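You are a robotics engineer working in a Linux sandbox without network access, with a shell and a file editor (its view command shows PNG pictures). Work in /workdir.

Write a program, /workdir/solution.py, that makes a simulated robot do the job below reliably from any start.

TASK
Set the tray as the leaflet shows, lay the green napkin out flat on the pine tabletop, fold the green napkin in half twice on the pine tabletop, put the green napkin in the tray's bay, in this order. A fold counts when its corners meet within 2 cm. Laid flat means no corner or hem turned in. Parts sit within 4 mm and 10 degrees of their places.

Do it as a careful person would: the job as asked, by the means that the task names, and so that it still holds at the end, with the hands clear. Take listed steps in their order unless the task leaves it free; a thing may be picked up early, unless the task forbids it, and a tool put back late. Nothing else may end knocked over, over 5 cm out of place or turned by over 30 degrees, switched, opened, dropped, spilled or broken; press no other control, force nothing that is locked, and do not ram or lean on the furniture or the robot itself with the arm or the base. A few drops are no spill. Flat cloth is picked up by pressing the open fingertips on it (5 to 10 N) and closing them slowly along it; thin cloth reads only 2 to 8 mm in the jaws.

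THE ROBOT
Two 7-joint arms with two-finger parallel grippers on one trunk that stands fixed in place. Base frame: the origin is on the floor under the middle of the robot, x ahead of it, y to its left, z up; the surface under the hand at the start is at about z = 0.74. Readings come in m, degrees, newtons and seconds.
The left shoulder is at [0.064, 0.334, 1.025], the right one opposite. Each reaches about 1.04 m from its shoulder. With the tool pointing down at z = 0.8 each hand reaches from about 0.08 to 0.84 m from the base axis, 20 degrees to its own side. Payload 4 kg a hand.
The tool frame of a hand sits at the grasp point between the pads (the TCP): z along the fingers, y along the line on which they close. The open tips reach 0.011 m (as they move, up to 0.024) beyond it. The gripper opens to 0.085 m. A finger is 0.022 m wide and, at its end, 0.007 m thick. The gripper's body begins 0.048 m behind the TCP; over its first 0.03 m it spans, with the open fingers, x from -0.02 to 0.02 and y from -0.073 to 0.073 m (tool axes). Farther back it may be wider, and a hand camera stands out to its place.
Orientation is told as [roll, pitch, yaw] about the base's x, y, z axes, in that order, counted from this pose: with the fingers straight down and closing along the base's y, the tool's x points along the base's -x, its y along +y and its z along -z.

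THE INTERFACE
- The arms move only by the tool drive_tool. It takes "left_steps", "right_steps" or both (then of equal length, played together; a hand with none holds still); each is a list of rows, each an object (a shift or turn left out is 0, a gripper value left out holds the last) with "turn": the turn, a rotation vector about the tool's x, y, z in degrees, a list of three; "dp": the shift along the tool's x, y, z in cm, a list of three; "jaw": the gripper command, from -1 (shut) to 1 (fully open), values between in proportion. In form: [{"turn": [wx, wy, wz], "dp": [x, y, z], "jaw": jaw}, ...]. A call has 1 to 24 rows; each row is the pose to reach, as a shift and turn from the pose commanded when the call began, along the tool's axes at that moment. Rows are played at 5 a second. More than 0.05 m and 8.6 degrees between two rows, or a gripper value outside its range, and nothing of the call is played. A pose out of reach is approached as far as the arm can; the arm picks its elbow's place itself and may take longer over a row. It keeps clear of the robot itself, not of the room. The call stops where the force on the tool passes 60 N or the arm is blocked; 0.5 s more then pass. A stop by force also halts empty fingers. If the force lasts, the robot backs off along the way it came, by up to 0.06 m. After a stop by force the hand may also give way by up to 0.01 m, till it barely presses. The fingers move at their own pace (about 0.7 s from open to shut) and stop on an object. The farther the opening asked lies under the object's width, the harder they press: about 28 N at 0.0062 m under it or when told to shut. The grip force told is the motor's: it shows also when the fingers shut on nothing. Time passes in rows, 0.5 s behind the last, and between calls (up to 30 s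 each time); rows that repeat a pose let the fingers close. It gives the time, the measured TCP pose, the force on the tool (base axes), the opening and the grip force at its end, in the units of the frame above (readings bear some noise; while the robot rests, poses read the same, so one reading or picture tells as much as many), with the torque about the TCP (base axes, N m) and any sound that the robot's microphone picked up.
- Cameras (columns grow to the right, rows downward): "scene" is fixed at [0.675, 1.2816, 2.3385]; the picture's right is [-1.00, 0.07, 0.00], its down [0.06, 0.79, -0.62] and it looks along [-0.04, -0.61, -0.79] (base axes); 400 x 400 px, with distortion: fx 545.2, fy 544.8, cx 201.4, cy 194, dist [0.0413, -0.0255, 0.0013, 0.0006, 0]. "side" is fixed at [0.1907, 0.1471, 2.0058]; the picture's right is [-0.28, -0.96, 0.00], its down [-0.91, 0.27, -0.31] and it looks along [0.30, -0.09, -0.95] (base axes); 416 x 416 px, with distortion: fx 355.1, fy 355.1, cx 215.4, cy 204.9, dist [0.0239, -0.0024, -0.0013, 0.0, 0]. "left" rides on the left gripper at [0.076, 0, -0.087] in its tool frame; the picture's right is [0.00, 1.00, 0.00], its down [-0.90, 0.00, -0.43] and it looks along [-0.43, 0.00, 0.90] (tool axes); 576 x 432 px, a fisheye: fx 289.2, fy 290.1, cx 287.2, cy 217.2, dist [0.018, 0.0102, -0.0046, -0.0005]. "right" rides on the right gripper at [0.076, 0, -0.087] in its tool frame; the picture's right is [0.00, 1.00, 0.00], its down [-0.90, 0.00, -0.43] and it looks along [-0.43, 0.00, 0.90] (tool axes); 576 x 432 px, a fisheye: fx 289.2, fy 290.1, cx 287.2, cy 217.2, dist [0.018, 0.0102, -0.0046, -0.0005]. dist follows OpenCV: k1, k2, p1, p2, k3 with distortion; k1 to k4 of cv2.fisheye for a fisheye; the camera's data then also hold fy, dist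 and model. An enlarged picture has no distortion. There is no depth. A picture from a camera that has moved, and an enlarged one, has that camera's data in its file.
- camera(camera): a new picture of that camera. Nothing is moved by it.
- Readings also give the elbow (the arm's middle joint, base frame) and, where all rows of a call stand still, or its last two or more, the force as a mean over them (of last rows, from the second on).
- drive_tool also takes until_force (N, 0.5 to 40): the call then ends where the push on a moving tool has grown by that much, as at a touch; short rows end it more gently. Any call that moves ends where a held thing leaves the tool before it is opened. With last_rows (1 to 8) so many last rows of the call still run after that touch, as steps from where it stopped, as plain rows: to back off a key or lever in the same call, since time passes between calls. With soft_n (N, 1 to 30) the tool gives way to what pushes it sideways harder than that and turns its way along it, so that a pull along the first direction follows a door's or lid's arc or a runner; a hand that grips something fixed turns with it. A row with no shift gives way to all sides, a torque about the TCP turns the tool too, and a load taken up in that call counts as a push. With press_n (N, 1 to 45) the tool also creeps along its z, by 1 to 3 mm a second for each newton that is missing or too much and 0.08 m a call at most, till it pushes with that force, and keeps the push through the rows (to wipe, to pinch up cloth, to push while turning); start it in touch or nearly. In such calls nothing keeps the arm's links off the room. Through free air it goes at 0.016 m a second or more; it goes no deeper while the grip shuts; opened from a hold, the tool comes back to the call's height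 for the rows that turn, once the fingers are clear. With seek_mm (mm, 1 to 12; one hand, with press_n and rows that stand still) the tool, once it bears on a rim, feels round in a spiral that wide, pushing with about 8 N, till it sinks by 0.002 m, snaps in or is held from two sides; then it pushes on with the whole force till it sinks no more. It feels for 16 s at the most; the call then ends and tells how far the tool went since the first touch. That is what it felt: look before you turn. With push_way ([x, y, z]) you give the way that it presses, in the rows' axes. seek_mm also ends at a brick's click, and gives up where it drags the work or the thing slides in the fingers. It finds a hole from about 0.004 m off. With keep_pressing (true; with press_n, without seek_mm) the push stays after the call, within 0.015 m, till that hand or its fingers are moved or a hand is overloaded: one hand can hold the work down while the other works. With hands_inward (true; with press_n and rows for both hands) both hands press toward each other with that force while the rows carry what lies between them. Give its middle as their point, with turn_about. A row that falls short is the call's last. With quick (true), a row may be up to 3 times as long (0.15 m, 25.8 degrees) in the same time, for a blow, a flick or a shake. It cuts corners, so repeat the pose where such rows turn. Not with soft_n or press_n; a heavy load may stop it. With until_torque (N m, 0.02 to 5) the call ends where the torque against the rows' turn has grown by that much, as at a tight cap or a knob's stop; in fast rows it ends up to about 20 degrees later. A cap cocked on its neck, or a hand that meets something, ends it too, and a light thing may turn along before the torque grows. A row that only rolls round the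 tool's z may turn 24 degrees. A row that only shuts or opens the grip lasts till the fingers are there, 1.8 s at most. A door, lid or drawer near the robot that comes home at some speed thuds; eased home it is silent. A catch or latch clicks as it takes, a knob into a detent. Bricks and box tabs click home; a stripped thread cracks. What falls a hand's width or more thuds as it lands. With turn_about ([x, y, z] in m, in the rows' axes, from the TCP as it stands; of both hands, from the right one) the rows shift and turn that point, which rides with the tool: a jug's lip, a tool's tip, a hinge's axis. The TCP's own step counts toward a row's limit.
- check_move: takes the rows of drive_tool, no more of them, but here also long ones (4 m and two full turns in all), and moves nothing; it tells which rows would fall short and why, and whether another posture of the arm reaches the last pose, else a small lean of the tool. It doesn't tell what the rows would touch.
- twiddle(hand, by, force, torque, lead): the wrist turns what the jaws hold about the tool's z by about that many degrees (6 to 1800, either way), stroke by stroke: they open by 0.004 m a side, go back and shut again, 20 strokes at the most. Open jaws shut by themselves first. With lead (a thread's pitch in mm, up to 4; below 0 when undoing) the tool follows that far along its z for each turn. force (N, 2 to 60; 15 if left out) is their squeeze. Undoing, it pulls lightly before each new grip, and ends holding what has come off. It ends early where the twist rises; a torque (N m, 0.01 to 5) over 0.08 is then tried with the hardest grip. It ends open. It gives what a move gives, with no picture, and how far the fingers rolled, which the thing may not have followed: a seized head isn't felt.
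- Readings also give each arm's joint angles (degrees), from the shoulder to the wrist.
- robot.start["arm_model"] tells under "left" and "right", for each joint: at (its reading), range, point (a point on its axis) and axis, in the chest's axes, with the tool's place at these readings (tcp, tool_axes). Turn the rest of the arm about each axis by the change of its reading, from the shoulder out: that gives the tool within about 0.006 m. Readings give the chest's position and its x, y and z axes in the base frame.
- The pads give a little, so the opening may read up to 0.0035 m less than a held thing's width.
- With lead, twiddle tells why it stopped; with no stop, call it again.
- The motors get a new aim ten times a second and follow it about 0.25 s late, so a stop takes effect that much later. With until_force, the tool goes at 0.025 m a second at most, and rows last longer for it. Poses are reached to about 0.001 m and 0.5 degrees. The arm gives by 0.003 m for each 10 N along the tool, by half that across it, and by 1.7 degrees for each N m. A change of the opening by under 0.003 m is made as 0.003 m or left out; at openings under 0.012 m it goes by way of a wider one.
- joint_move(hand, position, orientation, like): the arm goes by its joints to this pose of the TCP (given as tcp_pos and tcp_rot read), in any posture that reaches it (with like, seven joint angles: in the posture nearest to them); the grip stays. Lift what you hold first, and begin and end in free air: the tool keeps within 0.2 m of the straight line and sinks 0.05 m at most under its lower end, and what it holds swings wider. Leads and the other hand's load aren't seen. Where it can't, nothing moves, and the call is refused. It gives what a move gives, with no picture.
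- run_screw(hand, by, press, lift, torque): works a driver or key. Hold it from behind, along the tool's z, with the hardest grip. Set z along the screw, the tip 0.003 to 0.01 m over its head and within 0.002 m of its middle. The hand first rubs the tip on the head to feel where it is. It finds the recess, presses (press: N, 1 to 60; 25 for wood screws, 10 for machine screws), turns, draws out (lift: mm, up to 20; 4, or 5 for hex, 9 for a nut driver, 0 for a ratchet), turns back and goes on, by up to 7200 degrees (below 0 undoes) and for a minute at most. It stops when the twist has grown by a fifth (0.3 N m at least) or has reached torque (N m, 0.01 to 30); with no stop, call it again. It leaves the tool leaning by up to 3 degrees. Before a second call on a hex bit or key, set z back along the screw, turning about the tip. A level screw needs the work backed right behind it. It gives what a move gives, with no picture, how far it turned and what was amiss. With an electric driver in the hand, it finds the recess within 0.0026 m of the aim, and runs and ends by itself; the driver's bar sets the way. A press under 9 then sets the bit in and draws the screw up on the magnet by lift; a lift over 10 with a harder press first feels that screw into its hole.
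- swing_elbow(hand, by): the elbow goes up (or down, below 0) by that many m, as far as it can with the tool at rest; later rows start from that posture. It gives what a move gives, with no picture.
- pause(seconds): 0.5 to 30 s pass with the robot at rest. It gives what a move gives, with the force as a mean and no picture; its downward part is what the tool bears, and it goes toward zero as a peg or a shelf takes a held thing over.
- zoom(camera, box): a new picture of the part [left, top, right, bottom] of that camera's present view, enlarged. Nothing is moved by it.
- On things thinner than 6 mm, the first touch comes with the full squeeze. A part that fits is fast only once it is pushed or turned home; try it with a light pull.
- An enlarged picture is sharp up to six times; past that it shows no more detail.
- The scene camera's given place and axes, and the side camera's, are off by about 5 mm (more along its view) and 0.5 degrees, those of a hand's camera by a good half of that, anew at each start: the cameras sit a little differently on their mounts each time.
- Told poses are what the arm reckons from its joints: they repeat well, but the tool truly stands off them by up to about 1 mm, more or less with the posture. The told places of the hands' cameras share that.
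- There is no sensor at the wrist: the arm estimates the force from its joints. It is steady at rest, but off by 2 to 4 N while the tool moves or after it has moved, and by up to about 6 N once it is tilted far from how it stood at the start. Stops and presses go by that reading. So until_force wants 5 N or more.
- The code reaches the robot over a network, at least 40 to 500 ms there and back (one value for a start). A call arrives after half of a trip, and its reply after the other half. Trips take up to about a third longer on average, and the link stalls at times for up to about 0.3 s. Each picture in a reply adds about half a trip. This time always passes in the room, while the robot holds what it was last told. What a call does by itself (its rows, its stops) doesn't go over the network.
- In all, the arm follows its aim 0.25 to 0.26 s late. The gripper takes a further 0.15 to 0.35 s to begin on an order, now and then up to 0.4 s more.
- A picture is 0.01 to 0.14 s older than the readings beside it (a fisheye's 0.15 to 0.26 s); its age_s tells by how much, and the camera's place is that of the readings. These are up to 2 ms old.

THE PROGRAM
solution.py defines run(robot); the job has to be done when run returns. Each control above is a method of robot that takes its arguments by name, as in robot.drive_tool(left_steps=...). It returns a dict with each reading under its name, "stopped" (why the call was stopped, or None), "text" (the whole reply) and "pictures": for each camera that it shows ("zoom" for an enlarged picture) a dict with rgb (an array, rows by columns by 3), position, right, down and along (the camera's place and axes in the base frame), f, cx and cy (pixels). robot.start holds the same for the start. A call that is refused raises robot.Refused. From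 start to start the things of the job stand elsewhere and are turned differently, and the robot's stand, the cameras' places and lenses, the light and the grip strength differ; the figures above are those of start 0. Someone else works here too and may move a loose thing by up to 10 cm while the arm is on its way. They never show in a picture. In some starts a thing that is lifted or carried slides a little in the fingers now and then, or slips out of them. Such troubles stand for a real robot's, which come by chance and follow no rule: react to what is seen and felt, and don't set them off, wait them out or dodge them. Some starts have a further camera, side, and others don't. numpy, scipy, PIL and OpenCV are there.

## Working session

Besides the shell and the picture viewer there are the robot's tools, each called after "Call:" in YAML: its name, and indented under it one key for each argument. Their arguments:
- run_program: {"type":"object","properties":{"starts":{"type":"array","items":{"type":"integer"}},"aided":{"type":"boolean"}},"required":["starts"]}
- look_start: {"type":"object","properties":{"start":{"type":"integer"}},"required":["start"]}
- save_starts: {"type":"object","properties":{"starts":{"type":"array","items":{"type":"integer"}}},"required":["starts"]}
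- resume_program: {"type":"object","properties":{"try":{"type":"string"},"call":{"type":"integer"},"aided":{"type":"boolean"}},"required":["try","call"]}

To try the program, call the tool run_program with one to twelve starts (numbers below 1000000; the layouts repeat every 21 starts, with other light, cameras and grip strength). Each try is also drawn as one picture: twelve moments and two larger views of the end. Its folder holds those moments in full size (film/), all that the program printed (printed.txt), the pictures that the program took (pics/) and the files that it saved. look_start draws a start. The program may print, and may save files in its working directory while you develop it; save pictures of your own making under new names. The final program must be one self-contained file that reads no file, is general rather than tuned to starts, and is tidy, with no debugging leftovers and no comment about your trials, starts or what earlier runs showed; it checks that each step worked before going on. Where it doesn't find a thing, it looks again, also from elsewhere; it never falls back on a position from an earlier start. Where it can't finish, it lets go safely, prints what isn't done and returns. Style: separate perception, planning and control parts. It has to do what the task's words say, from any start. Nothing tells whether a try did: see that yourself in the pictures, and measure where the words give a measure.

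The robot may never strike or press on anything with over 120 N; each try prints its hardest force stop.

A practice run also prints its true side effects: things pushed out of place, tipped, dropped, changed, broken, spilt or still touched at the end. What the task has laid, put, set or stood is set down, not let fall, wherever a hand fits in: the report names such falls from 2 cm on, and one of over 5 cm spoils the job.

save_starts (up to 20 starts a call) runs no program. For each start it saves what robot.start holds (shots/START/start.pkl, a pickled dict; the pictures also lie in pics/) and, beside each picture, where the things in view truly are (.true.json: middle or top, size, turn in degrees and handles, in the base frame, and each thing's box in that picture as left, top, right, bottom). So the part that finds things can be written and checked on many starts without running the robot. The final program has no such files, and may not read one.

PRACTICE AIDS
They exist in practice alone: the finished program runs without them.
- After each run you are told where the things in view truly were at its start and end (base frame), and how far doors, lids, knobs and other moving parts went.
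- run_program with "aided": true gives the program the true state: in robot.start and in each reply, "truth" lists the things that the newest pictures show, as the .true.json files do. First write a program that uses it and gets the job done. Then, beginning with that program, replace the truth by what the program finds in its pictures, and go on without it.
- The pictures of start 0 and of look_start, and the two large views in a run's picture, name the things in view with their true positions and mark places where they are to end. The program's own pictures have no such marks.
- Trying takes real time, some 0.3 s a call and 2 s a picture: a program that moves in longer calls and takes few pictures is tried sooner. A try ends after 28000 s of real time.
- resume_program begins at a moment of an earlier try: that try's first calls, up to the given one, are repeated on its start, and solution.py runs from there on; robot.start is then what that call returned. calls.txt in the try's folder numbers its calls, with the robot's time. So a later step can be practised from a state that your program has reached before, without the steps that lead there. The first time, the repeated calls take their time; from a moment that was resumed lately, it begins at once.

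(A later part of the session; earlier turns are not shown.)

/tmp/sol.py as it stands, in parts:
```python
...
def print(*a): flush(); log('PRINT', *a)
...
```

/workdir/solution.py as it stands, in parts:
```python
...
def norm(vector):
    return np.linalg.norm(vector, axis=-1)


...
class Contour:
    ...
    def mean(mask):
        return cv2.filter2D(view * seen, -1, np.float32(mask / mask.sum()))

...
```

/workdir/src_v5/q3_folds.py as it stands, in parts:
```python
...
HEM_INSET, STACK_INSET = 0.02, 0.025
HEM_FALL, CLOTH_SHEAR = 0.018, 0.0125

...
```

Call:
run_program:
  starts: [2394,2395,2396,2397,2398,2399,2400,2401,2402,2403,2404,2405]

```text
start 2394: the program ran to its end; ended at 708 s after 345 calls; force stops 0; side effects: none; picture: runs/061_start2394/film.png
truly, at the start (base frame, m): copper cup middle [0.554, -0.364, 0.76], turned -65.0 degrees; copper cup middle [0.787, -0.336, 0.76], turned 67.0 degrees; salt shaker middle [0.378, -0.365, 0.769], turned -26.0 degrees; pepper shaker middle [0.375, -0.511, 0.769], turned -60.0 degrees; mini white pumpkin middle [0.466, -0.447, 0.76], turned -93.0 degrees; mini orange pumpkin middle [0.437, -0.367, 0.761], turned -81.0 degrees; thanks card middle [0.695, -0.387, 0.776], turned -85.0 degrees; votive candle middle [0.483, -0.529, 0.774], turned 29.0 degrees; votive candle middle [0.536, -0.445, 0.774], turned 42.0 degrees; green napkin middle [0.523, 0.171, 0.74], its own corners [[0.335, 0.346, 0.741], [0.351, -0.007, 0.741], [0.702, 0.003, 0.741], [0.686, 0.355, 0.741]], 100% lying open; pine tabletop top [0.64, 0.0, 0.74], turned -90.0 degrees; tray's bay top [0.484, -0.17, 0.748], turned -90.0 degrees; guest tray middle [0.545, -0.17, 0.753], turned -90.0 degrees; tray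 leaflet middle [0.849, -0.05, 0.873], turned -90.0 degrees; card block middle [0.695, -0.387, 0.748], turned -85.0 degrees
truly, at the end (base frame, m): copper cup middle [0.683, -0.096, 0.776], turned -65.0 degrees; copper cup middle [0.683, -0.244, 0.776], turned 67.0 degrees; salt shaker middle [0.625, -0.09, 0.785], turned -25.0 degrees; pepper shaker middle [0.624, -0.251, 0.785], turned -62.0 degrees; mini white pumpkin middle [0.625, -0.143, 0.776], turned -90.0 degrees; mini orange pumpkin middle [0.623, -0.197, 0.777], turned -90.0 degrees; thanks card middle [0.687, -0.17, 0.786], turned -90.0 degrees; votive candle middle [0.683, -0.097, 0.794], turned 28.0 degrees; votive candle middle [0.683, -0.244, 0.794], turned 42.0 degrees; green napkin middle [0.482, -0.175, 0.752], its own corners [[0.396, -0.093, 0.752], [0.4, -0.104, 0.75], [0.397, -0.098, 0.75], [0.395, -0.106, 0.753]], 26% lying open; pine tabletop top [0.64, 0.0, 0.74], turned -90.0 degrees; tray's bay top [0.484, -0.17, 0.748], turned -90.0 degrees; guest tray middle [0.545, -0.17, 0.753], turned -90.0 degrees; tray leaflet middle [0.849, -0.05, 0.873], turned -90.0 degrees; card block middle [0.695, -0.387, 0.748], turned -85.0 degrees

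start 2395: the program ran to its end; ended at 627 s after 321 calls; force stops 0; side effects: none; picture: runs/061_start2395/film.png
truly, at the start (base frame, m): copper cup middle [0.538, -0.326, 0.76], turned -163.0 degrees; copper cup middle [0.67, -0.309, 0.76], turned -92.0 degrees; salt shaker middle [0.78, -0.417, 0.769], turned 62.0 degrees; pepper shaker middle [0.64, -0.226, 0.769], turned -43.0 degrees; mini white pumpkin middle [0.563, -0.245, 0.76], turned 74.0 degrees; mini orange pumpkin middle [0.453, -0.255, 0.761], turned -104.0 degrees; thanks card middle [0.784, -0.289, 0.776], turned -87.0 degrees; votive candle middle [0.454, -0.333, 0.774], turned 83.0 degrees; votive candle middle [0.469, -0.428, 0.774], turned 79.0 degrees; green napkin middle [0.61, 0.215, 0.741], its own corners [[0.467, 0.428, 0.741], [0.403, 0.08, 0.741], [0.747, 0.048, 0.781], [0.81, 0.354, 0.744]], 100% lying open; pine tabletop top [0.69, 0.1, 0.74], turned -90.0 degrees; tray's bay top [0.534, -0.07, 0.748], turned -90.0 degrees; card block middle [0.784, -0.289, 0.748], turned -87.0 degrees; guest tray middle [0.595, -0.07, 0.753], turned -90.0 degrees; tray leaflet middle [0.895, 0.105, 0.873], turned -90.0 degrees
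truly, at the end (base frame, m): copper cup middle [0.733, 0.004, 0.776], turned -173.0 degrees; copper cup middle [0.733, -0.144, 0.776], turned -91.0 degrees; salt shaker middle [0.675, 0.011, 0.785], turned 63.0 degrees; pepper shaker middle [0.675, -0.15, 0.785], turned -44.0 degrees; mini white pumpkin middle [0.675, -0.045, 0.776], turned -92.0 degrees; mini orange pumpkin middle [0.674, -0.097, 0.777], turned -90.0 degrees; thanks card middle [0.737, -0.07, 0.786], turned -90.0 degrees; votive candle middle [0.734, 0.004, 0.794], turned 53.0 degrees; votive candle middle [0.733, -0.143, 0.794], turned 69.0 degrees; green napkin middle [0.53, -0.071, 0.752], its own corners [[0.447, 0.0, 0.751], [0.453, -0.002, 0.75], [0.432, 0.004, 0.75], [0.448, -0.012, 0.752]], 27% lying open; pine tabletop top [0.69, 0.1, 0.74], turned -90.0 degrees; tray's bay top [0.534, -0.07, 0.748], turned -90.0 degrees; guest tray middle [0.595, -0.07, 0.753], turned -90.0 degrees; card block middle [0.783, -0.289, 0.748], turned -87.0 degrees; tray leaflet middle [0.895, 0.105, 0.873], turned -90.0 degrees

start 2396: the program ran to its end; ended at 682 s after 368 calls; force stops 0; side effects: none; picture: runs/061_start2396/film.png
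truly, at the start (base frame, m): copper cup middle [0.647, -0.184, 0.76], turned 45.0 degrees; copper cup middle [0.679, -0.368, 0.76], turned 62.0 degrees; salt shaker middle [0.571, -0.277, 0.769], turned -19.0 degrees; pepper shaker middle [0.684, -0.274, 0.769], turned 87.0 degrees; mini white pumpkin middle [0.494, -0.308, 0.76], turned -145.0 degrees; mini orange pumpkin middle [0.513, -0.183, 0.761], turned -105.0 degrees; thanks card middle [0.868, -0.247, 0.776], turned -101.0 degrees; votive candle middle [0.728, -0.221, 0.774], turned -90.0 degrees; votive candle middle [0.491, -0.39, 0.774], turned -114.0 degrees; green napkin middle [0.645, 0.319, 0.74], its own corners [[0.477, 0.513, 0.741], [0.455, 0.16, 0.741], [0.805, 0.132, 0.741], [0.827, 0.484, 0.741]], 100% lying open; pine tabletop top [0.74, 0.15, 0.74], turned -90.0 degrees; tray's bay top [0.584, -0.02, 0.748], turned -90.0 degrees; guest tray middle [0.645, -0.02, 0.753], turned -90.0 degrees
truly, at the end (base frame, m): copper cup middle [0.783, 0.054, 0.776], turned 6.0 degrees; copper cup middle [0.783, -0.094, 0.776], turned 62.0 degrees; salt shaker middle [0.724, 0.061, 0.785], turned -29.0 degrees; pepper shaker middle [0.725, -0.1, 0.785], turned 86.0 degrees; mini white pumpkin middle [0.726, 0.007, 0.776], turned -90.0 degrees; mini orange pumpkin middle [0.725, -0.047, 0.777], turned -90.0 degrees; thanks card middle [0.787, -0.02, 0.786], turned -90.0 degrees; votive candle middle [0.784, -0.094, 0.794], turned -64.0 degrees; votive candle middle [0.784, 0.054, 0.794], turned -33.0 degrees; green napkin middle [0.584, -0.028, 0.752], its own corners [[0.494, 0.051, 0.753], [0.502, 0.043, 0.75], [0.498, 0.055, 0.753], [0.499, 0.039, 0.753]], 27% lying open; pine tabletop top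 [0.74, 0.15, 0.74], turned -90.0 degrees; tray's bay top [0.584, -0.02, 0.748], turned -90.0 degrees; guest tray middle [0.645, -0.02, 0.753], turned -90.0 degrees; card block middle [0.868, -0.25, 0.748], turned -101.0 degrees; tray leaflet middle [0.949, 0.1, 0.873], turned -90.0 degrees

start 2397: the program ran to its end; ended at 669 s after 324 calls; force stops 0; side effects: none; picture: runs/061_start2397/film.png
truly, at the start (base frame, m): copper cup middle [0.64, -0.374, 0.76], turned 73.0 degrees; copper cup middle [0.725, -0.388, 0.76], turned -166.0 degrees; salt shaker middle [0.552, -0.313, 0.769], turned 109.0 degrees; pepper shaker middle [0.511, -0.373, 0.769], turned -161.0 degrees; mini white pumpkin middle [0.642, -0.237, 0.76], turned 88.0 degrees; mini orange pumpkin middle [0.547, -0.222, 0.761], turned -93.0 degrees; thanks card middle [0.737, -0.262, 0.776], turned -110.0 degrees; votive candle middle [0.476, -0.278, 0.774], turned -119.0 degrees; votive candle middle [0.967, -0.247, 0.774], turned -9.0 degrees; green napkin middle [0.589, 0.268, 0.74], its own corners [[0.392, 0.416, 0.713], [0.443, 0.069, 0.741], [0.789, 0.125, 0.741], [0.726, 0.473, 0.741]], 100% lying open; pine tabletop top [0.74, 0.1, 0.74], turned -90.0 degrees; tray's bay top [0.584, -0.07, 0.748], turned -90.0 degrees; card block middle [0.737, -0.262, 0.748], turned -110.0 degrees; guest tray middle [0.645, -0.07, 0.753], turned -90.0 degrees
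truly, at the end (base frame, m): copper cup middle [0.783, 0.004, 0.776], turned 73.0 degrees; copper cup middle [0.782, -0.145, 0.776], turned -167.0 degrees; salt shaker middle [0.724, 0.011, 0.785], turned 100.0 degrees; pepper shaker middle [0.725, -0.15, 0.785], turned -161.0 degrees; mini white pumpkin middle [0.725, -0.044, 0.776], turned -90.0 degrees; mini orange pumpkin middle [0.725, -0.098, 0.777], turned -92.0 degrees; thanks card middle [0.789, -0.071, 0.786], turned -90.0 degrees; votive candle middle [0.782, 0.004, 0.794], turned -145.0 degrees; votive candle middle [0.783, -0.144, 0.794], turned -19.0 degrees; green napkin middle [0.587, -0.071, 0.752], its own corners [[0.501, 0.0, 0.752], [0.501, -0.003, 0.75], [0.49, 0.002, 0.749], [0.5, -0.007, 0.752]], 27% lying open; pine tabletop top [0.74, 0.1, 0.74], turned -90.0 degrees; tray's bay top [0.584, -0.07, 0.748], turned -90.0 degrees; guest tray middle [0.645, -0.07, 0.753], turned -90.0 degrees; card block middle [0.737, -0.262, 0.748], turned -110.0 degrees; tray leaflet middle [0.943, 0.053, 0.873], turned -89.0 degrees

start 2398: the program ran to its end; ended at 656 s after 309 calls; force stops 0; side effects: none; picture: runs/061_start2398/film.png
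truly, at the start (base frame, m): copper cup middle [0.613, -0.3, 0.76], turned -59.0 degrees; copper cup middle [0.857, -0.319, 0.76], turned -33.0 degrees; salt shaker middle [0.445, -0.464, 0.769], turned 171.0 degrees; pepper shaker middle [0.366, -0.33, 0.769], turned 50.0 degrees; mini white pumpkin middle [0.547, -0.475, 0.76], turned -44.0 degrees; mini orange pumpkin middle [0.486, -0.309, 0.761], turned -113.0 degrees; thanks card middle [0.756, -0.335, 0.776], turned -69.0 degrees; votive candle middle [0.707, -0.449, 0.774], turned -124.0 degrees; votive candle middle [0.622, -0.435, 0.774], turned -93.0 degrees; green napkin middle [0.51, 0.253, 0.74], its own corners [[0.333, 0.439, 0.741], [0.328, 0.085, 0.741], [0.678, 0.074, 0.741], [0.684, 0.426, 0.741]], 100% lying open; pine tabletop top [0.64, 0.05, 0.74], turned -90.0 degrees; tray's bay top [0.484, -0.12, 0.748], turned -90.0 degrees; guest tray middle [0.545, -0.12, 0.753], turned -90.0 degrees; tray leaflet middle [0.841, 0.002, 0.873], turned -91.0 degrees; card block middle [0.756, -0.335, 0.748], turned -69.0 degrees
truly, at the end (base frame, m): copper cup middle [0.683, -0.046, 0.776], turned -58.0 degrees; copper cup middle [0.684, -0.194, 0.776], turned -34.0 degrees; salt shaker middle [0.625, -0.04, 0.785], turned 171.0 degrees; pepper shaker middle [0.625, -0.2, 0.785], turned 50.0 degrees; mini white pumpkin middle [0.625, -0.093, 0.776], turned -89.0 degrees; mini orange pumpkin middle [0.624, -0.146, 0.777], turned -90.0 degrees; thanks card middle [0.687, -0.119, 0.786], turned -90.0 degrees; votive candle middle [0.684, -0.194, 0.794], turned -123.0 degrees; votive candle middle [0.683, -0.046, 0.794], turned -94.0 degrees; green napkin middle [0.486, -0.115, 0.752], its own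 corners [[0.393, -0.051, 0.752], [0.401, -0.048, 0.75], [0.388, -0.047, 0.749], [0.396, -0.055, 0.753]], 27% lying open; pine tabletop top [0.64, 0.05, 0.74], turned -90.0 degrees; tray's bay top [0.484, -0.12, 0.748], turned -90.0 degrees; guest tray middle [0.545, -0.12, 0.753], turned -90.0 degrees; tray leaflet middle [0.841, 0.002, 0.873], turned -91.0 degrees; card block middle [0.756, -0.335, 0.748], turned -69.0 degrees

start 2399: the program ran to its end; ended at 698 s after 341 calls; force stops 0; side effects: none; picture: runs/061_start2399/film.png
truly, at the start (base frame, m): copper cup middle [0.712, -0.355, 0.76], turned -81.0 degrees; copper cup middle [0.793, -0.421, 0.76], turned 95.0 degrees; salt shaker middle [0.677, -0.426, 0.769], turned -126.0 degrees; pepper shaker middle [0.543, -0.456, 0.769], turned -40.0 degrees; mini white pumpkin middle [0.515, -0.228, 0.76], turned 24.0 degrees; mini orange pumpkin middle [0.641, -0.225, 0.761], turned -86.0 degrees; thanks card middle [0.873, -0.305, 0.776], turned -56.0 degrees; votive candle middle [0.583, -0.39, 0.774], turned -141.0 degrees; votive candle middle [0.726, -0.225, 0.774], turned -30.0 degrees; green napkin middle [0.58, 0.286, 0.739], its own corners [[0.398, 0.392, 0.675], [0.472, 0.062, 0.741], [0.802, 0.182, 0.741], [0.675, 0.512, 0.741]], 100% lying open; pine tabletop top [0.74, 0.1, 0.74], turned -90.0 degrees; tray's bay top [0.584, -0.07, 0.748], turned -90.0 degrees; guest tray middle [0.645, -0.07, 0.753], turned -90.0 degrees
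truly, at the end (base frame, m): copper cup middle [0.784, 0.004, 0.776], turned -81.0 degrees; copper cup middle [0.782, -0.144, 0.776], turned 95.0 degrees; salt shaker middle [0.725, 0.012, 0.785], turned -136.0 degrees; pepper shaker middle [0.725, -0.15, 0.785], turned -1.0 degrees; mini white pumpkin middle [0.725, -0.043, 0.776], turned -90.0 degrees; mini orange pumpkin middle [0.722, -0.096, 0.777], turned -85.0 degrees; thanks card middle [0.787, -0.069, 0.786], turned -90.0 degrees; votive candle middle [0.784, 0.004, 0.794], turned -141.0 degrees; votive candle middle [0.783, -0.144, 0.794], turned -30.0 degrees; green napkin middle [0.58, -0.07, 0.752], its own corners [[0.49, 0.003, 0.751], [0.501, -0.001, 0.75], [0.483, 0.006, 0.75], [0.494, -0.006, 0.752]], 26% lying open; pine tabletop top [0.74, 0.1, 0.74], turned -90.0 degrees; tray's bay top [0.584, -0.07, 0.748], turned -90.0 degrees; guest tray middle [0.645, -0.07, 0.753], turned -90.0 degrees; tray leaflet middle [0.949, 0.05, 0.873], turned -90.0 degrees; card block middle [0.873, -0.305, 0.748], turned -56.0 degrees

start 2400: the program ran to its end; ended at 616 s after 309 calls; force stops 0; side effects: none; picture: runs/061_start2400/film.png
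truly, at the start (base frame, m): copper cup middle [0.66, -0.411, 0.76], turned -131.0 degrees; copper cup middle [0.553, -0.497, 0.76], turned 47.0 degrees; salt shaker middle [0.793, -0.544, 0.769], turned 108.0 degrees; pepper shaker middle [0.464, -0.417, 0.769], turned -148.0 degrees; mini white pumpkin middle [0.59, -0.368, 0.76], turned -173.0 degrees; mini orange pumpkin middle [0.424, -0.343, 0.761], turned -82.0 degrees; thanks card middle [0.772, -0.424, 0.776], turned -93.0 degrees; votive candle middle [0.665, -0.321, 0.774], turned 179.0 degrees; votive candle middle [0.652, -0.487, 0.774], turned 19.0 degrees; green napkin middle [0.556, 0.203, 0.74], its own corners [[0.462, 0.442, 0.741], [0.347, 0.117, 0.703], [0.645, -0.026, 0.741], [0.782, 0.299, 0.741]], 100% lying open; pine tabletop top [0.69, 0.0, 0.74], turned -90.0 degrees; tray's bay top [0.534, -0.17, 0.748], turned -90.0 degrees; card block middle [0.772, -0.424, 0.748], turned -93.0 degrees; guest tray middle [0.595, -0.17, 0.753], turned -90.0 degrees
truly, at the end (base frame, m): copper cup middle [0.733, -0.244, 0.776], turned -151.0 degrees; copper cup middle [0.733, -0.097, 0.776], turned 47.0 degrees; salt shaker middle [0.675, -0.09, 0.785], turned 108.0 degrees; pepper shaker middle [0.675, -0.25, 0.785], turned -148.0 degrees; mini white pumpkin middle [0.675, -0.143, 0.776], turned -90.0 degrees; mini orange pumpkin middle [0.673, -0.197, 0.777], turned -90.0 degrees; thanks card middle [0.735, -0.171, 0.786], turned -90.0 degrees; votive candle middle [0.734, -0.244, 0.794], turned 179.0 degrees; votive candle middle [0.733, -0.096, 0.794], turned 19.0 degrees; green napkin middle [0.531, -0.167, 0.752], its own corners [[0.441, -0.098, 0.766], [0.453, -0.103, 0.762], [0.437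, -0.098, 0.755], [0.445, -0.107, 0.764]], 26% lying open; pine tabletop top [0.69, 0.0, 0.74], turned -90.0 degrees; tray's bay top [0.534, -0.17, 0.748], turned -90.0 degrees; guest tray middle [0.595, -0.17, 0.753], turned -90.0 degrees; tray leaflet middle [0.899, -0.05, 0.873], turned -90.0 degrees

start 2401: the program ran to its end; ended at 916 s after 426 calls; force stops 0; side effects: none; picture: runs/061_start2401/film.png
truly, at the start (base frame, m): copper cup middle [0.383, -0.336, 0.76], turned -115.0 degrees; copper cup middle [0.587, -0.254, 0.76], turned 168.0 degrees; salt shaker middle [0.515, -0.292, 0.769], turned 90.0 degrees; pepper shaker middle [0.453, -0.352, 0.769], turned -86.0 degrees; mini white pumpkin middle [0.367, -0.241, 0.76], turned 33.0 degrees; mini orange pumpkin middle [0.459, -0.267, 0.761], turned -92.0 degrees; thanks card middle [0.703, -0.28, 0.776], turned -91.0 degrees; votive candle middle [0.804, -0.21, 0.774], turned 124.0 degrees; votive candle middle [0.613, -0.352, 0.774], turned 24.0 degrees; green napkin middle [0.524, 0.246, 0.74], its own corners [[0.307, 0.384, 0.741], [0.387, 0.04, 0.748], [0.73, 0.112, 0.741], [0.651, 0.456, 0.741]], 100% lying open; pine tabletop top [0.64, 0.1, 0.74], turned -90.0 degrees; tray's bay top [0.484, -0.07, 0.748], turned -90.0 degrees; card block middle [0.703, -0.28, 0.748], turned -91.0 degrees; guest tray middle [0.545, -0.07, 0.753], turned -90.0 degrees; tray leaflet middle [0.849, 0.05, 0.873], turned -90.0 degrees
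truly, at the end (base frame, m): copper cup middle [0.685, 0.004, 0.776], turned -36.0 degrees; copper cup middle [0.683, -0.143, 0.776], turned 166.0 degrees; salt shaker middle [0.628, 0.012, 0.785], turned 89.0 degrees; pepper shaker middle [0.625, -0.149, 0.785], turned -87.0 degrees; mini white pumpkin middle [0.626, -0.041, 0.776], turned -90.0 degrees; mini orange pumpkin middle [0.625, -0.096, 0.777], turned -92.0 degrees; thanks card middle [0.688, -0.07, 0.786], turned -92.0 degrees; votive candle middle [0.683, -0.144, 0.794], turned 162.0 degrees; votive candle middle [0.686, 0.005, 0.794], turned 23.0 degrees; green napkin middle [0.481, -0.063, 0.752], its own corners [[0.393, 0.012, 0.753], [0.393, 0.003, 0.753], [0.395, 0.011, 0.749], [0.395, 0.01, 0.754]], 25% lying open; pine tabletop top [0.64, 0.1, 0.74], turned -90.0 degrees; tray's bay top [0.485, -0.064, 0.748], turned -92.0 degrees; guest tray middle [0.546, -0.066, 0.753], turned -92.0 degrees; card block middle [0.702, -0.28, 0.748], turned -91.0 degrees; tray leaflet middle [0.849, 0.05, 0.873], turned -90.0 degrees

start 2402: the program ran to its end; ended at 663 s after 331 calls; force stops 0; side effects: none; picture: runs/061_start2402/film.png
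truly, at the start (base frame, m): copper cup middle [0.455, -0.464, 0.76], turned 3.0 degrees; copper cup middle [0.443, -0.585, 0.76], turned 118.0 degrees; salt shaker middle [0.392, -0.513, 0.769], turned -170.0 degrees; pepper shaker middle [0.395, -0.379, 0.769], turned 76.0 degrees; mini white pumpkin middle [0.674, -0.585, 0.76], turned -112.0 degrees; mini orange pumpkin middle [0.477, -0.396, 0.761], turned -92.0 degrees; thanks card middle [0.758, -0.47, 0.776], turned -112.0 degrees; votive candle middle [0.84, -0.533, 0.774], turned 131.0 degrees; votive candle middle [0.58, -0.418, 0.774], turned -136.0 degrees; green napkin middle [0.551, 0.112, 0.74], its own corners [[0.465, 0.354, 0.741], [0.347, 0.034, 0.695], [0.631, -0.105, 0.763], [0.778, 0.198, 0.741]], 100% lying open; pine tabletop top [0.69, -0.05, 0.74], turned -90.0 degrees; tray's bay top [0.534, -0.22, 0.748], turned -90.0 degrees; card block middle [0.758, -0.47, 0.748], turned -112.0 degrees; guest tray middle [0.595, -0.22, 0.753], turned -90.0 degrees; tray leaflet middle [0.893, -0.151, 0.873], turned -90.0 degrees
truly, at the end (base frame, m): copper cup middle [0.732, -0.294, 0.776], turned 14.0 degrees; copper cup middle [0.732, -0.147, 0.776], turned 109.0 degrees; salt shaker middle [0.675, -0.14, 0.785], turned -169.0 degrees; pepper shaker middle [0.675, -0.301, 0.785], turned 76.0 degrees; mini white pumpkin middle [0.674, -0.193, 0.776], turned -88.0 degrees; mini orange pumpkin middle [0.673, -0.247, 0.777], turned -90.0 degrees; thanks card middle [0.736, -0.221, 0.786], turned -90.0 degrees; votive candle middle [0.733, -0.294, 0.794], turned 131.0 degrees; votive candle middle [0.733, -0.147, 0.794], turned -135.0 degrees; green napkin middle [0.534, -0.219, 0.754],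 its own corners [[0.446, -0.148, 0.751], [0.456, -0.15, 0.75], [0.446, -0.147, 0.749], [0.447, -0.154, 0.752]], 25% lying open; pine tabletop top [0.69, -0.05, 0.74], turned -90.0 degrees; tray's bay top [0.534, -0.22, 0.748], turned -90.0 degrees; guest tray middle [0.595, -0.22, 0.753], turned -90.0 degrees; tray leaflet middle [0.893, -0.151, 0.873], turned -90.0 degrees

start 2403: the program ran to its end; ended at 687 s after 349 calls; force stops 0; side effects: none; picture: runs/061_start2403/film.png
truly, at the start (base frame, m): copper cup middle [0.536, -0.496, 0.76], turned -11.0 degrees; copper cup middle [0.706, -0.47, 0.76], turned -20.0 degrees; salt shaker middle [0.561, -0.399, 0.769], turned -147.0 degrees; pepper shaker middle [0.397, -0.317, 0.769], turned 172.0 degrees; mini white pumpkin middle [0.475, -0.363, 0.76], turned 77.0 degrees; mini orange pumpkin middle [0.459, -0.294, 0.761], turned -85.0 degrees; thanks card middle [0.72, -0.319, 0.776], turned -116.0 degrees; votive candle middle [0.447, -0.439, 0.774], turned -134.0 degrees; votive candle middle [0.53, -0.296, 0.774], turned 135.0 degrees; green napkin middle [0.527, 0.244, 0.74], its own corners [[0.425, 0.48, 0.741], [0.301, 0.151, 0.734], [0.623, 0.018, 0.741], [0.75, 0.348, 0.741]], 100% lying open; pine tabletop top [0.64, 0.05, 0.74], turned -90.0 degrees; tray's bay top [0.484, -0.12, 0.748], turned -90.0 degrees; card block middle [0.72, -0.319, 0.748], turned -116.0 degrees; guest tray middle [0.545, -0.12, 0.753], turned -90.0 degrees
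truly, at the end (base frame, m): copper cup middle [0.683, -0.047, 0.776], turned -11.0 degrees; copper cup middle [0.683, -0.194, 0.776], turned -20.0 degrees; salt shaker middle [0.625, -0.04, 0.785], turned -147.0 degrees; pepper shaker middle [0.625, -0.201, 0.785], turned 169.0 degrees; mini white pumpkin middle [0.624, -0.093, 0.776], turned -90.0 degrees; mini orange pumpkin middle [0.624, -0.147, 0.777], turned -90.0 degrees; thanks card middle [0.687, -0.12, 0.786], turned -90.0 degrees; votive candle middle [0.684, -0.047, 0.794], turned -109.0 degrees; votive candle middle [0.684, -0.194, 0.794], turned 135.0 degrees; green napkin middle [0.48, -0.117, 0.751], its own corners [[0.391, -0.042, 0.751], [0.399, -0.049, 0.75], [0.392, -0.044, 0.749], [0.392, -0.049, 0.752]], 25% lying open; pine tabletop top [0.64, 0.05, 0.74], turned -90.0 degrees; tray's bay top [0.484, -0.12, 0.748], turned -90.0 degrees; guest tray middle [0.545, -0.12, 0.753], turned -90.0 degrees; card block middle [0.72, -0.319, 0.748], turned -116.0 degrees; tray leaflet middle [0.841, 0.002, 0.873], turned -90.0 degrees

start 2404: the program ran to its end; ended at 748 s after 348 calls; force stops 0; side effects: none; picture: runs/061_start2404/film.png
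truly, at the start (base frame, m): copper cup middle [0.397, -0.332, 0.76], turned 167.0 degrees; copper cup middle [0.792, -0.293, 0.76], turned 160.0 degrees; salt shaker middle [0.331, -0.376, 0.769], turned 50.0 degrees; pepper shaker middle [0.354, -0.221, 0.769], turned -115.0 degrees; mini white pumpkin middle [0.669, -0.36, 0.76], turned -26.0 degrees; mini orange pumpkin middle [0.487, -0.212, 0.761], turned -82.0 degrees; thanks card middle [0.692, -0.256, 0.776], turned -82.0 degrees; votive candle middle [0.567, -0.215, 0.774], turned -94.0 degrees; votive candle middle [0.424, -0.267, 0.774], turned -180.0 degrees; green napkin middle [0.455, 0.392, 0.74], its own corners [[0.33, 0.617, 0.741], [0.246, 0.276, 0.719], [0.573, 0.177, 0.741], [0.667, 0.518, 0.741]], 100% lying open; pine tabletop top [0.59, 0.15, 0.74], turned -90.0 degrees; tray's bay top [0.434, -0.02, 0.748], turned -90.0 degrees; card block middle [0.692, -0.256, 0.748], turned -82.0 degrees; guest tray middle [0.495, -0.02, 0.753], turned -90.0 degrees; tray leaflet middle [0.793, 0.101, 0.873], turned -91.0 degrees
truly, at the end (base frame, m): copper cup middle [0.633, 0.054, 0.776], turned 168.0 degrees; copper cup middle [0.633, -0.094, 0.776], turned 161.0 degrees; salt shaker middle [0.575, 0.06, 0.785], turned 50.0 degrees; pepper shaker middle [0.575, -0.101, 0.785], turned -116.0 degrees; mini white pumpkin middle [0.574, 0.007, 0.776], turned -90.0 degrees; mini orange pumpkin middle [0.574, -0.046, 0.777], turned -91.0 degrees; thanks card middle [0.637, -0.02, 0.786], turned -90.0 degrees; votive candle middle [0.633, -0.094, 0.794], turned -94.0 degrees; votive candle middle [0.633, 0.054, 0.794], turned -180.0 degrees; green napkin middle [0.433, -0.025, 0.752], its own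 corners [[0.346, 0.047, 0.751], [0.344, 0.045, 0.75], [0.343, 0.051, 0.749], [0.348, 0.041, 0.753]], 26% lying open; pine tabletop top [0.59, 0.15, 0.74], turned -90.0 degrees; tray's bay top [0.434, -0.02, 0.748], turned -90.0 degrees; guest tray middle [0.495, -0.02, 0.753], turned -90.0 degrees; card block middle [0.692, -0.256, 0.748], turned -82.0 degrees; tray leaflet middle [0.793, 0.101, 0.873], turned -91.0 degrees

start 2405: the program ran to its end; ended at 726 s after 315 calls; force stops 0; side effects: none; picture: runs/061_start2405/film.png
truly, at the start (base frame, m): copper cup middle [0.535, -0.532, 0.76], turned -39.0 degrees; copper cup middle [0.641, -0.358, 0.76], turned -1.0 degrees; salt shaker middle [0.421, -0.343, 0.769], turned -52.0 degrees; pepper shaker middle [0.4, -0.451, 0.769], turned -128.0 degrees; mini white pumpkin middle [0.751, -0.452, 0.76], turned 46.0 degrees; mini orange pumpkin middle [0.506, -0.343, 0.761], turned -93.0 degrees; thanks card middle [0.841, -0.331, 0.776], turned -127.0 degrees; votive candle middle [0.58, -0.35, 0.774], turned -103.0 degrees; votive candle middle [0.644, -0.45, 0.774], turned 24.0 degrees; green napkin middle [0.579, 0.159, 0.74], its own corners [[0.397, 0.34, 0.741], [0.402, -0.013, 0.741], [0.752, -0.015, 0.741], [0.748, 0.338, 0.741]], 100% lying open; pine tabletop top [0.69, 0.0, 0.74], turned -90.0 degrees; tray's bay top [0.534, -0.17, 0.748], turned -90.0 degrees; guest tray middle [0.595, -0.17, 0.753], turned -90.0 degrees; tray leaflet middle [0.899, -0.05, 0.873], turned -90.0 degrees
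truly, at the end (base frame, m): copper cup middle [0.733, -0.097, 0.776], turned -39.0 degrees; copper cup middle [0.733, -0.244, 0.776], turned -1.0 degrees; salt shaker middle [0.675, -0.09, 0.785], turned -52.0 degrees; pepper shaker middle [0.675, -0.25, 0.785], turned -128.0 degrees; mini white pumpkin middle [0.675, -0.143, 0.776], turned -89.0 degrees; mini orange pumpkin middle [0.673, -0.197, 0.777], turned -91.0 degrees; thanks card middle [0.737, -0.17, 0.786], turned -91.0 degrees; votive candle middle [0.734, -0.097, 0.794], turned -103.0 degrees; votive candle middle [0.734, -0.244, 0.794], turned 24.0 degrees; green napkin middle [0.536, -0.168, 0.752], its own corners [[0.442, -0.1, 0.751], [0.457, -0.1, 0.75], [0.441, -0.097, 0.749], [0.448, -0.104, 0.753]], 26% lying open; pine tabletop top [0.69, 0.0, 0.74], turned -90.0 degrees; tray's bay top [0.534, -0.17, 0.748], turned -90.0 degrees; guest tray middle [0.595, -0.17, 0.753], turned -90.0 degrees; tray leaflet middle [0.899, -0.05, 0.873], turned -90.0 degrees
```

```bash
cd /workdir; cmp solution.py dev/solution_v5.py && echo same; for d in runs/061_*; do echo "$d: $(cat $d/printed.txt 2>/dev/null | head -3)"; done; ls runs/061_start2400/film; ls runs/061_start2400/pics | tail -8; python - <<'EOF'
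import numpy as np
E={2394:[[396,-93,752],[400,-104,750],[397,-98,750],[395,-106,753]],2395:[[447,0,751],[453,-2,750],[432,4,750],[448,-12,752]],2396:[[494,51,753],[502,43,750],[498,55,753],[499,39,753]],2397:[[501,0,752],[501,-3,750],[490,2,749],[500,-7,752]],2398:[[393,-51,752],[401,-48,750],[388,-47,749],[396,-55,753]],2399:[[490,3,751],[501,-1,750],[483,6,750],[494,-6,752]],2400:[[441,-98,766],[453,-103,762],[437,-98,755],[445,-107,764]],2401:[[393,12,753],[393,3,753],[395,11,749],[395,10,754]],2402:[[446,-148,751],[456,-150,750],[446,-147,749],[447,-154,752]],2403:[[391,-42,751],[399,-49,750],[392,-44,749],[392,-49,752]],2404:[[346,47,751],[344,45,750],[343,51,749],[348,41,753]],2405:[[442,-100,751],[457,-100,750],[441,-97,749],[448,-104,753]]}
R=[]
for k,C in E.items():
    C=np.array(C,float); print(k,round(np.linalg.norm(C[:,None]-C,axis=-1).max(),1)); R.append((C-C[2])[:,:2])
print(np.mean(R,0).round(1).tolist(),np.std(R,0).round(1).tolist())
EOF
```

```text
same
runs/061_start2394: 
runs/061_start2395: 
runs/061_start2396: 
runs/061_start2397: 
runs/061_start2398: 
runs/061_start2399: 
runs/061_start2400: 
runs/061_start2401: 
runs/061_start2402: 
runs/061_start2403: 
runs/061_start2404: 
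runs/061_start2405: 
00_0s.png
01_28s.png
02_57s.png
03_93s.png
04_118s.png
05_148s.png
06_187s.png
07_233s.png
08_290s.png
09_403s.png
10_501s.png
11_616s.png
324_right.json
324_right.png
333_left.json
333_left.png
337_left.json
337_left.png
354_right.json
354_right.png
2394 13.1
2395 22.7
2396 16.0
2397 13.8
2398 13.1
2399 19.3
2400 18.2
2401 9.2
2402 10.5
2403 10.7
2404 11.9
2405 16.3
[[3.2, -1.4], [9.8, -5.6], [0.0, 0.0], [5.4, -9.0]] [[5.4, 2.8], [7.0, 2.7], [0.0, 0.0], [5.3, 4.1]]
```

View /workdir/runs/061_start2400/film.png

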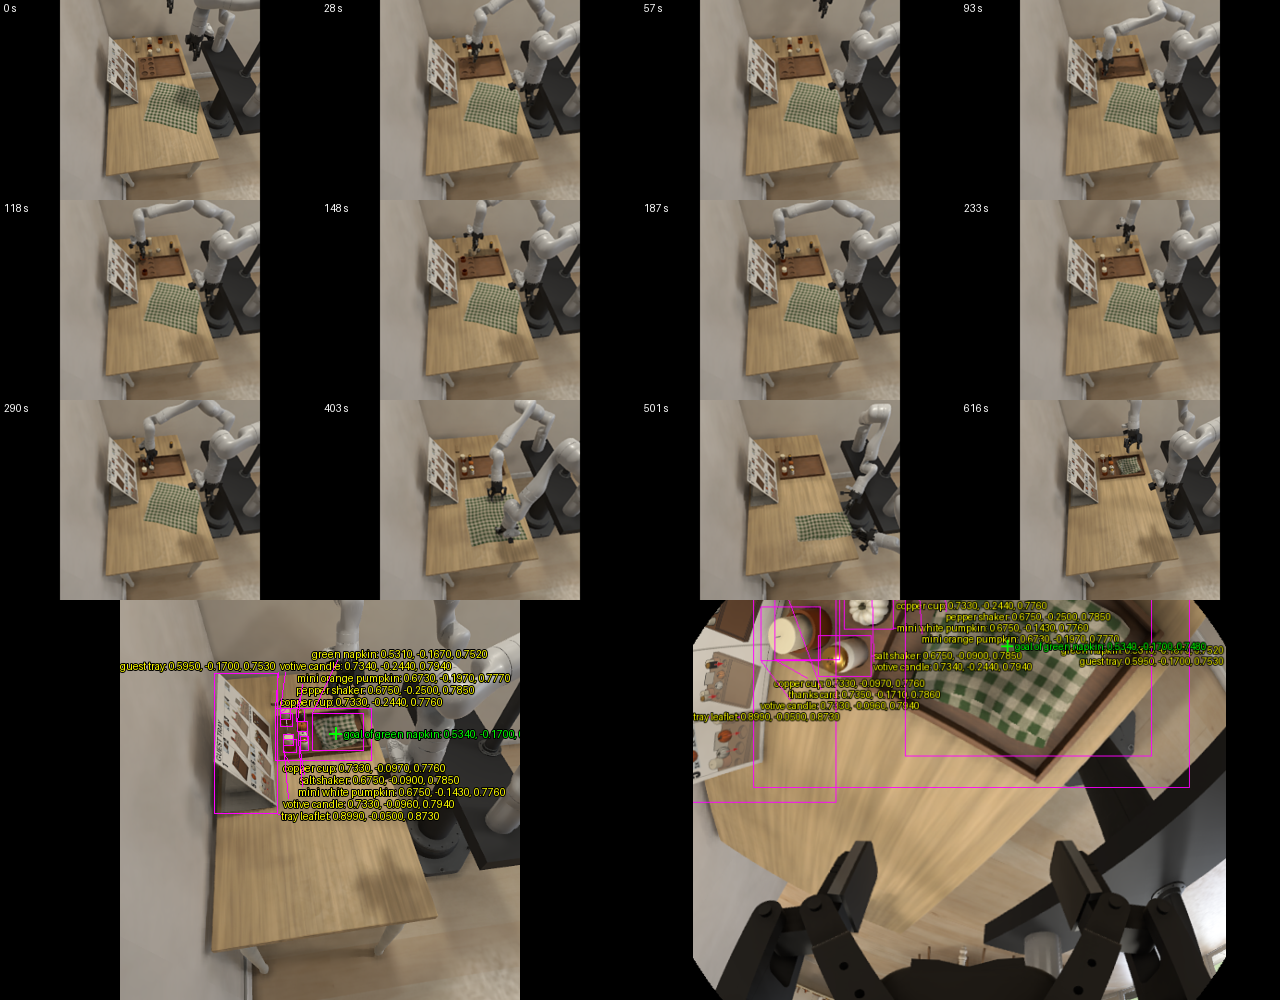

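```bash
cd /workdir/runs; head -c 900 061_start2401/calls.txt; echo; ls 061_start2401; for d in 061_*; do echo "$d: $(grep -ciE 'thud|left the tool|slid|slip' $d/calls.txt) $(grep -c run_screw $d/calls.txt) zooms $(grep -c zoom $d/calls.txt) cams $(grep -c 'camera' $d/calls.txt)"; done; grep -hiE 'thud|left the tool|slid|slip|stop' 061_*/calls.txt | sed -E 's/[0-9.]+/N/g' | sort | uniq -c | sort -rn | head
```

```text
1 7.9 s joint_move
2 16.4 s joint_move
3 18.5 s drive_tool
4 18.9 s camera
5 22.5 s drive_tool
6 22.9 s camera
7 26.1 s drive_tool
8 26.5 s camera
9 30.0 s drive_tool
10 30.4 s zoom
11 34.2 s drive_tool
12 34.6 s zoom
13 40.2 s drive_tool
14 42.5 s drive_tool
15 44.7 s drive_tool
16 48.3 s drive_tool
17 48.6 s camera
18 51.8 s drive_tool
19 52.1 s zoom
20 57.5 s drive_tool
21 59.6 s drive_tool
22 60.0 s zoom
23 63.9 s drive_tool
24 64.3 s zoom
25 67.5 s drive_tool
26 67.8 s zoom
27 71.9 s drive_tool
28 72.3 s zoom
29 76.2 s drive_tool
30 78.5 s drive_tool
31 80.7 s drive_tool
32 82.2 s drive_tool
33 82.6 s zoom
34 84.7 s drive_tool
35 88.2 s drive_tool
36 90.2 s drive_tool
37 93.6 s drive_tool
38 97.2 s drive_tool
39 100.7 s drive_tool
40 101.0 s zoom
41 103.1 s drive_tool
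42 106.2 s drive_tool
43 108.0 s drive_tool
44 110.1 s drive_tool
45 111.6 s drive_tool
46 112.0 s zoom
47 115.5 s d
calls.txt
film
film.png
pics
printed.txt
solution.py
061_start2394: 0 0 zooms 50 cams 24
061_start2395: 0 0 zooms 43 cams 24
061_start2396: 0 0 zooms 52 cams 24
061_start2397: 0 0 zooms 45 cams 22
061_start2398: 0 0 zooms 44 cams 22
061_start2399: 0 0 zooms 50 cams 22
061_start2400: 0 0 zooms 44 cams 22
061_start2401: 0 0 zooms 55 cams 25
061_start2402: 0 0 zooms 49 cams 24
061_start2403: 0 0 zooms 54 cams 22
061_start2404: 0 0 zooms 44 cams 25
061_start2405: 0 0 zooms 44 cams 23
```

View /workdir/runs/061_start2401/film.png

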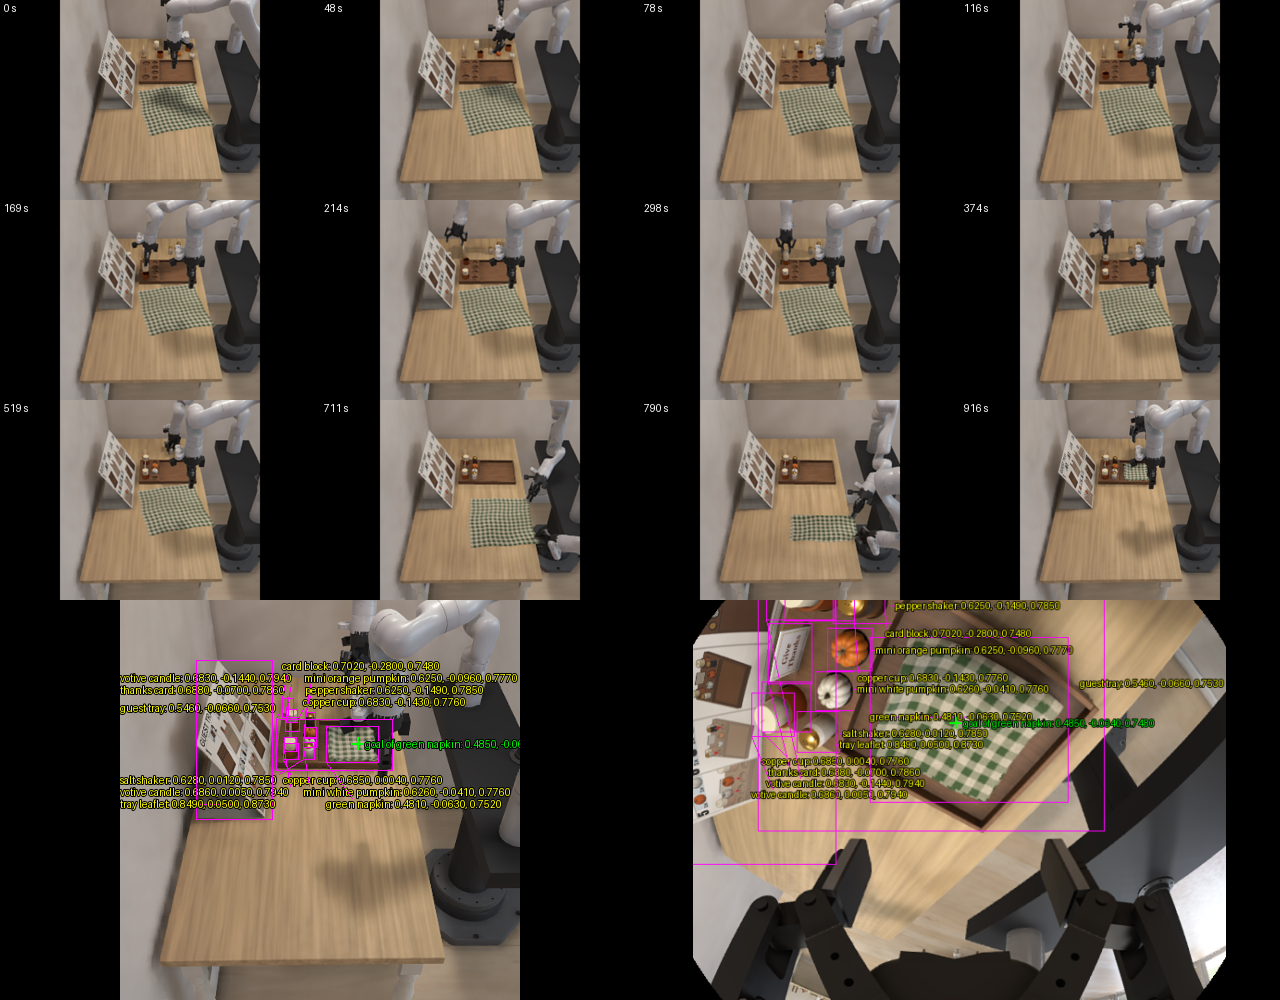

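```bash
cd /workdir; sed -i 's/^HEM_FALL, CLOTH_SHEAR = 0.018, 0.0125$/HEM_FALL, CLOTH_SHEAR = 0.0165, 0.0125/' src/q3_folds.py; dev/build.sh; diff solution.py dev/solution_v5.py; cp solution.py dev/solution_v6.py; python -c "
print([(s,s%21) for s in [2406,2407,2408,2409,2410,2411,2412,2413,2414,2416]])"
```

```text
2031 solution.py
1166c1166
< HEM_FALL, CLOTH_SHEAR = 0.0165, 0.0125
---
> HEM_FALL, CLOTH_SHEAR = 0.018, 0.0125
[(2406, 12), (2407, 13), (2408, 14), (2409, 15), (2410, 16), (2411, 17), (2412, 18), (2413, 19), (2414, 20), (2416, 1)]
```

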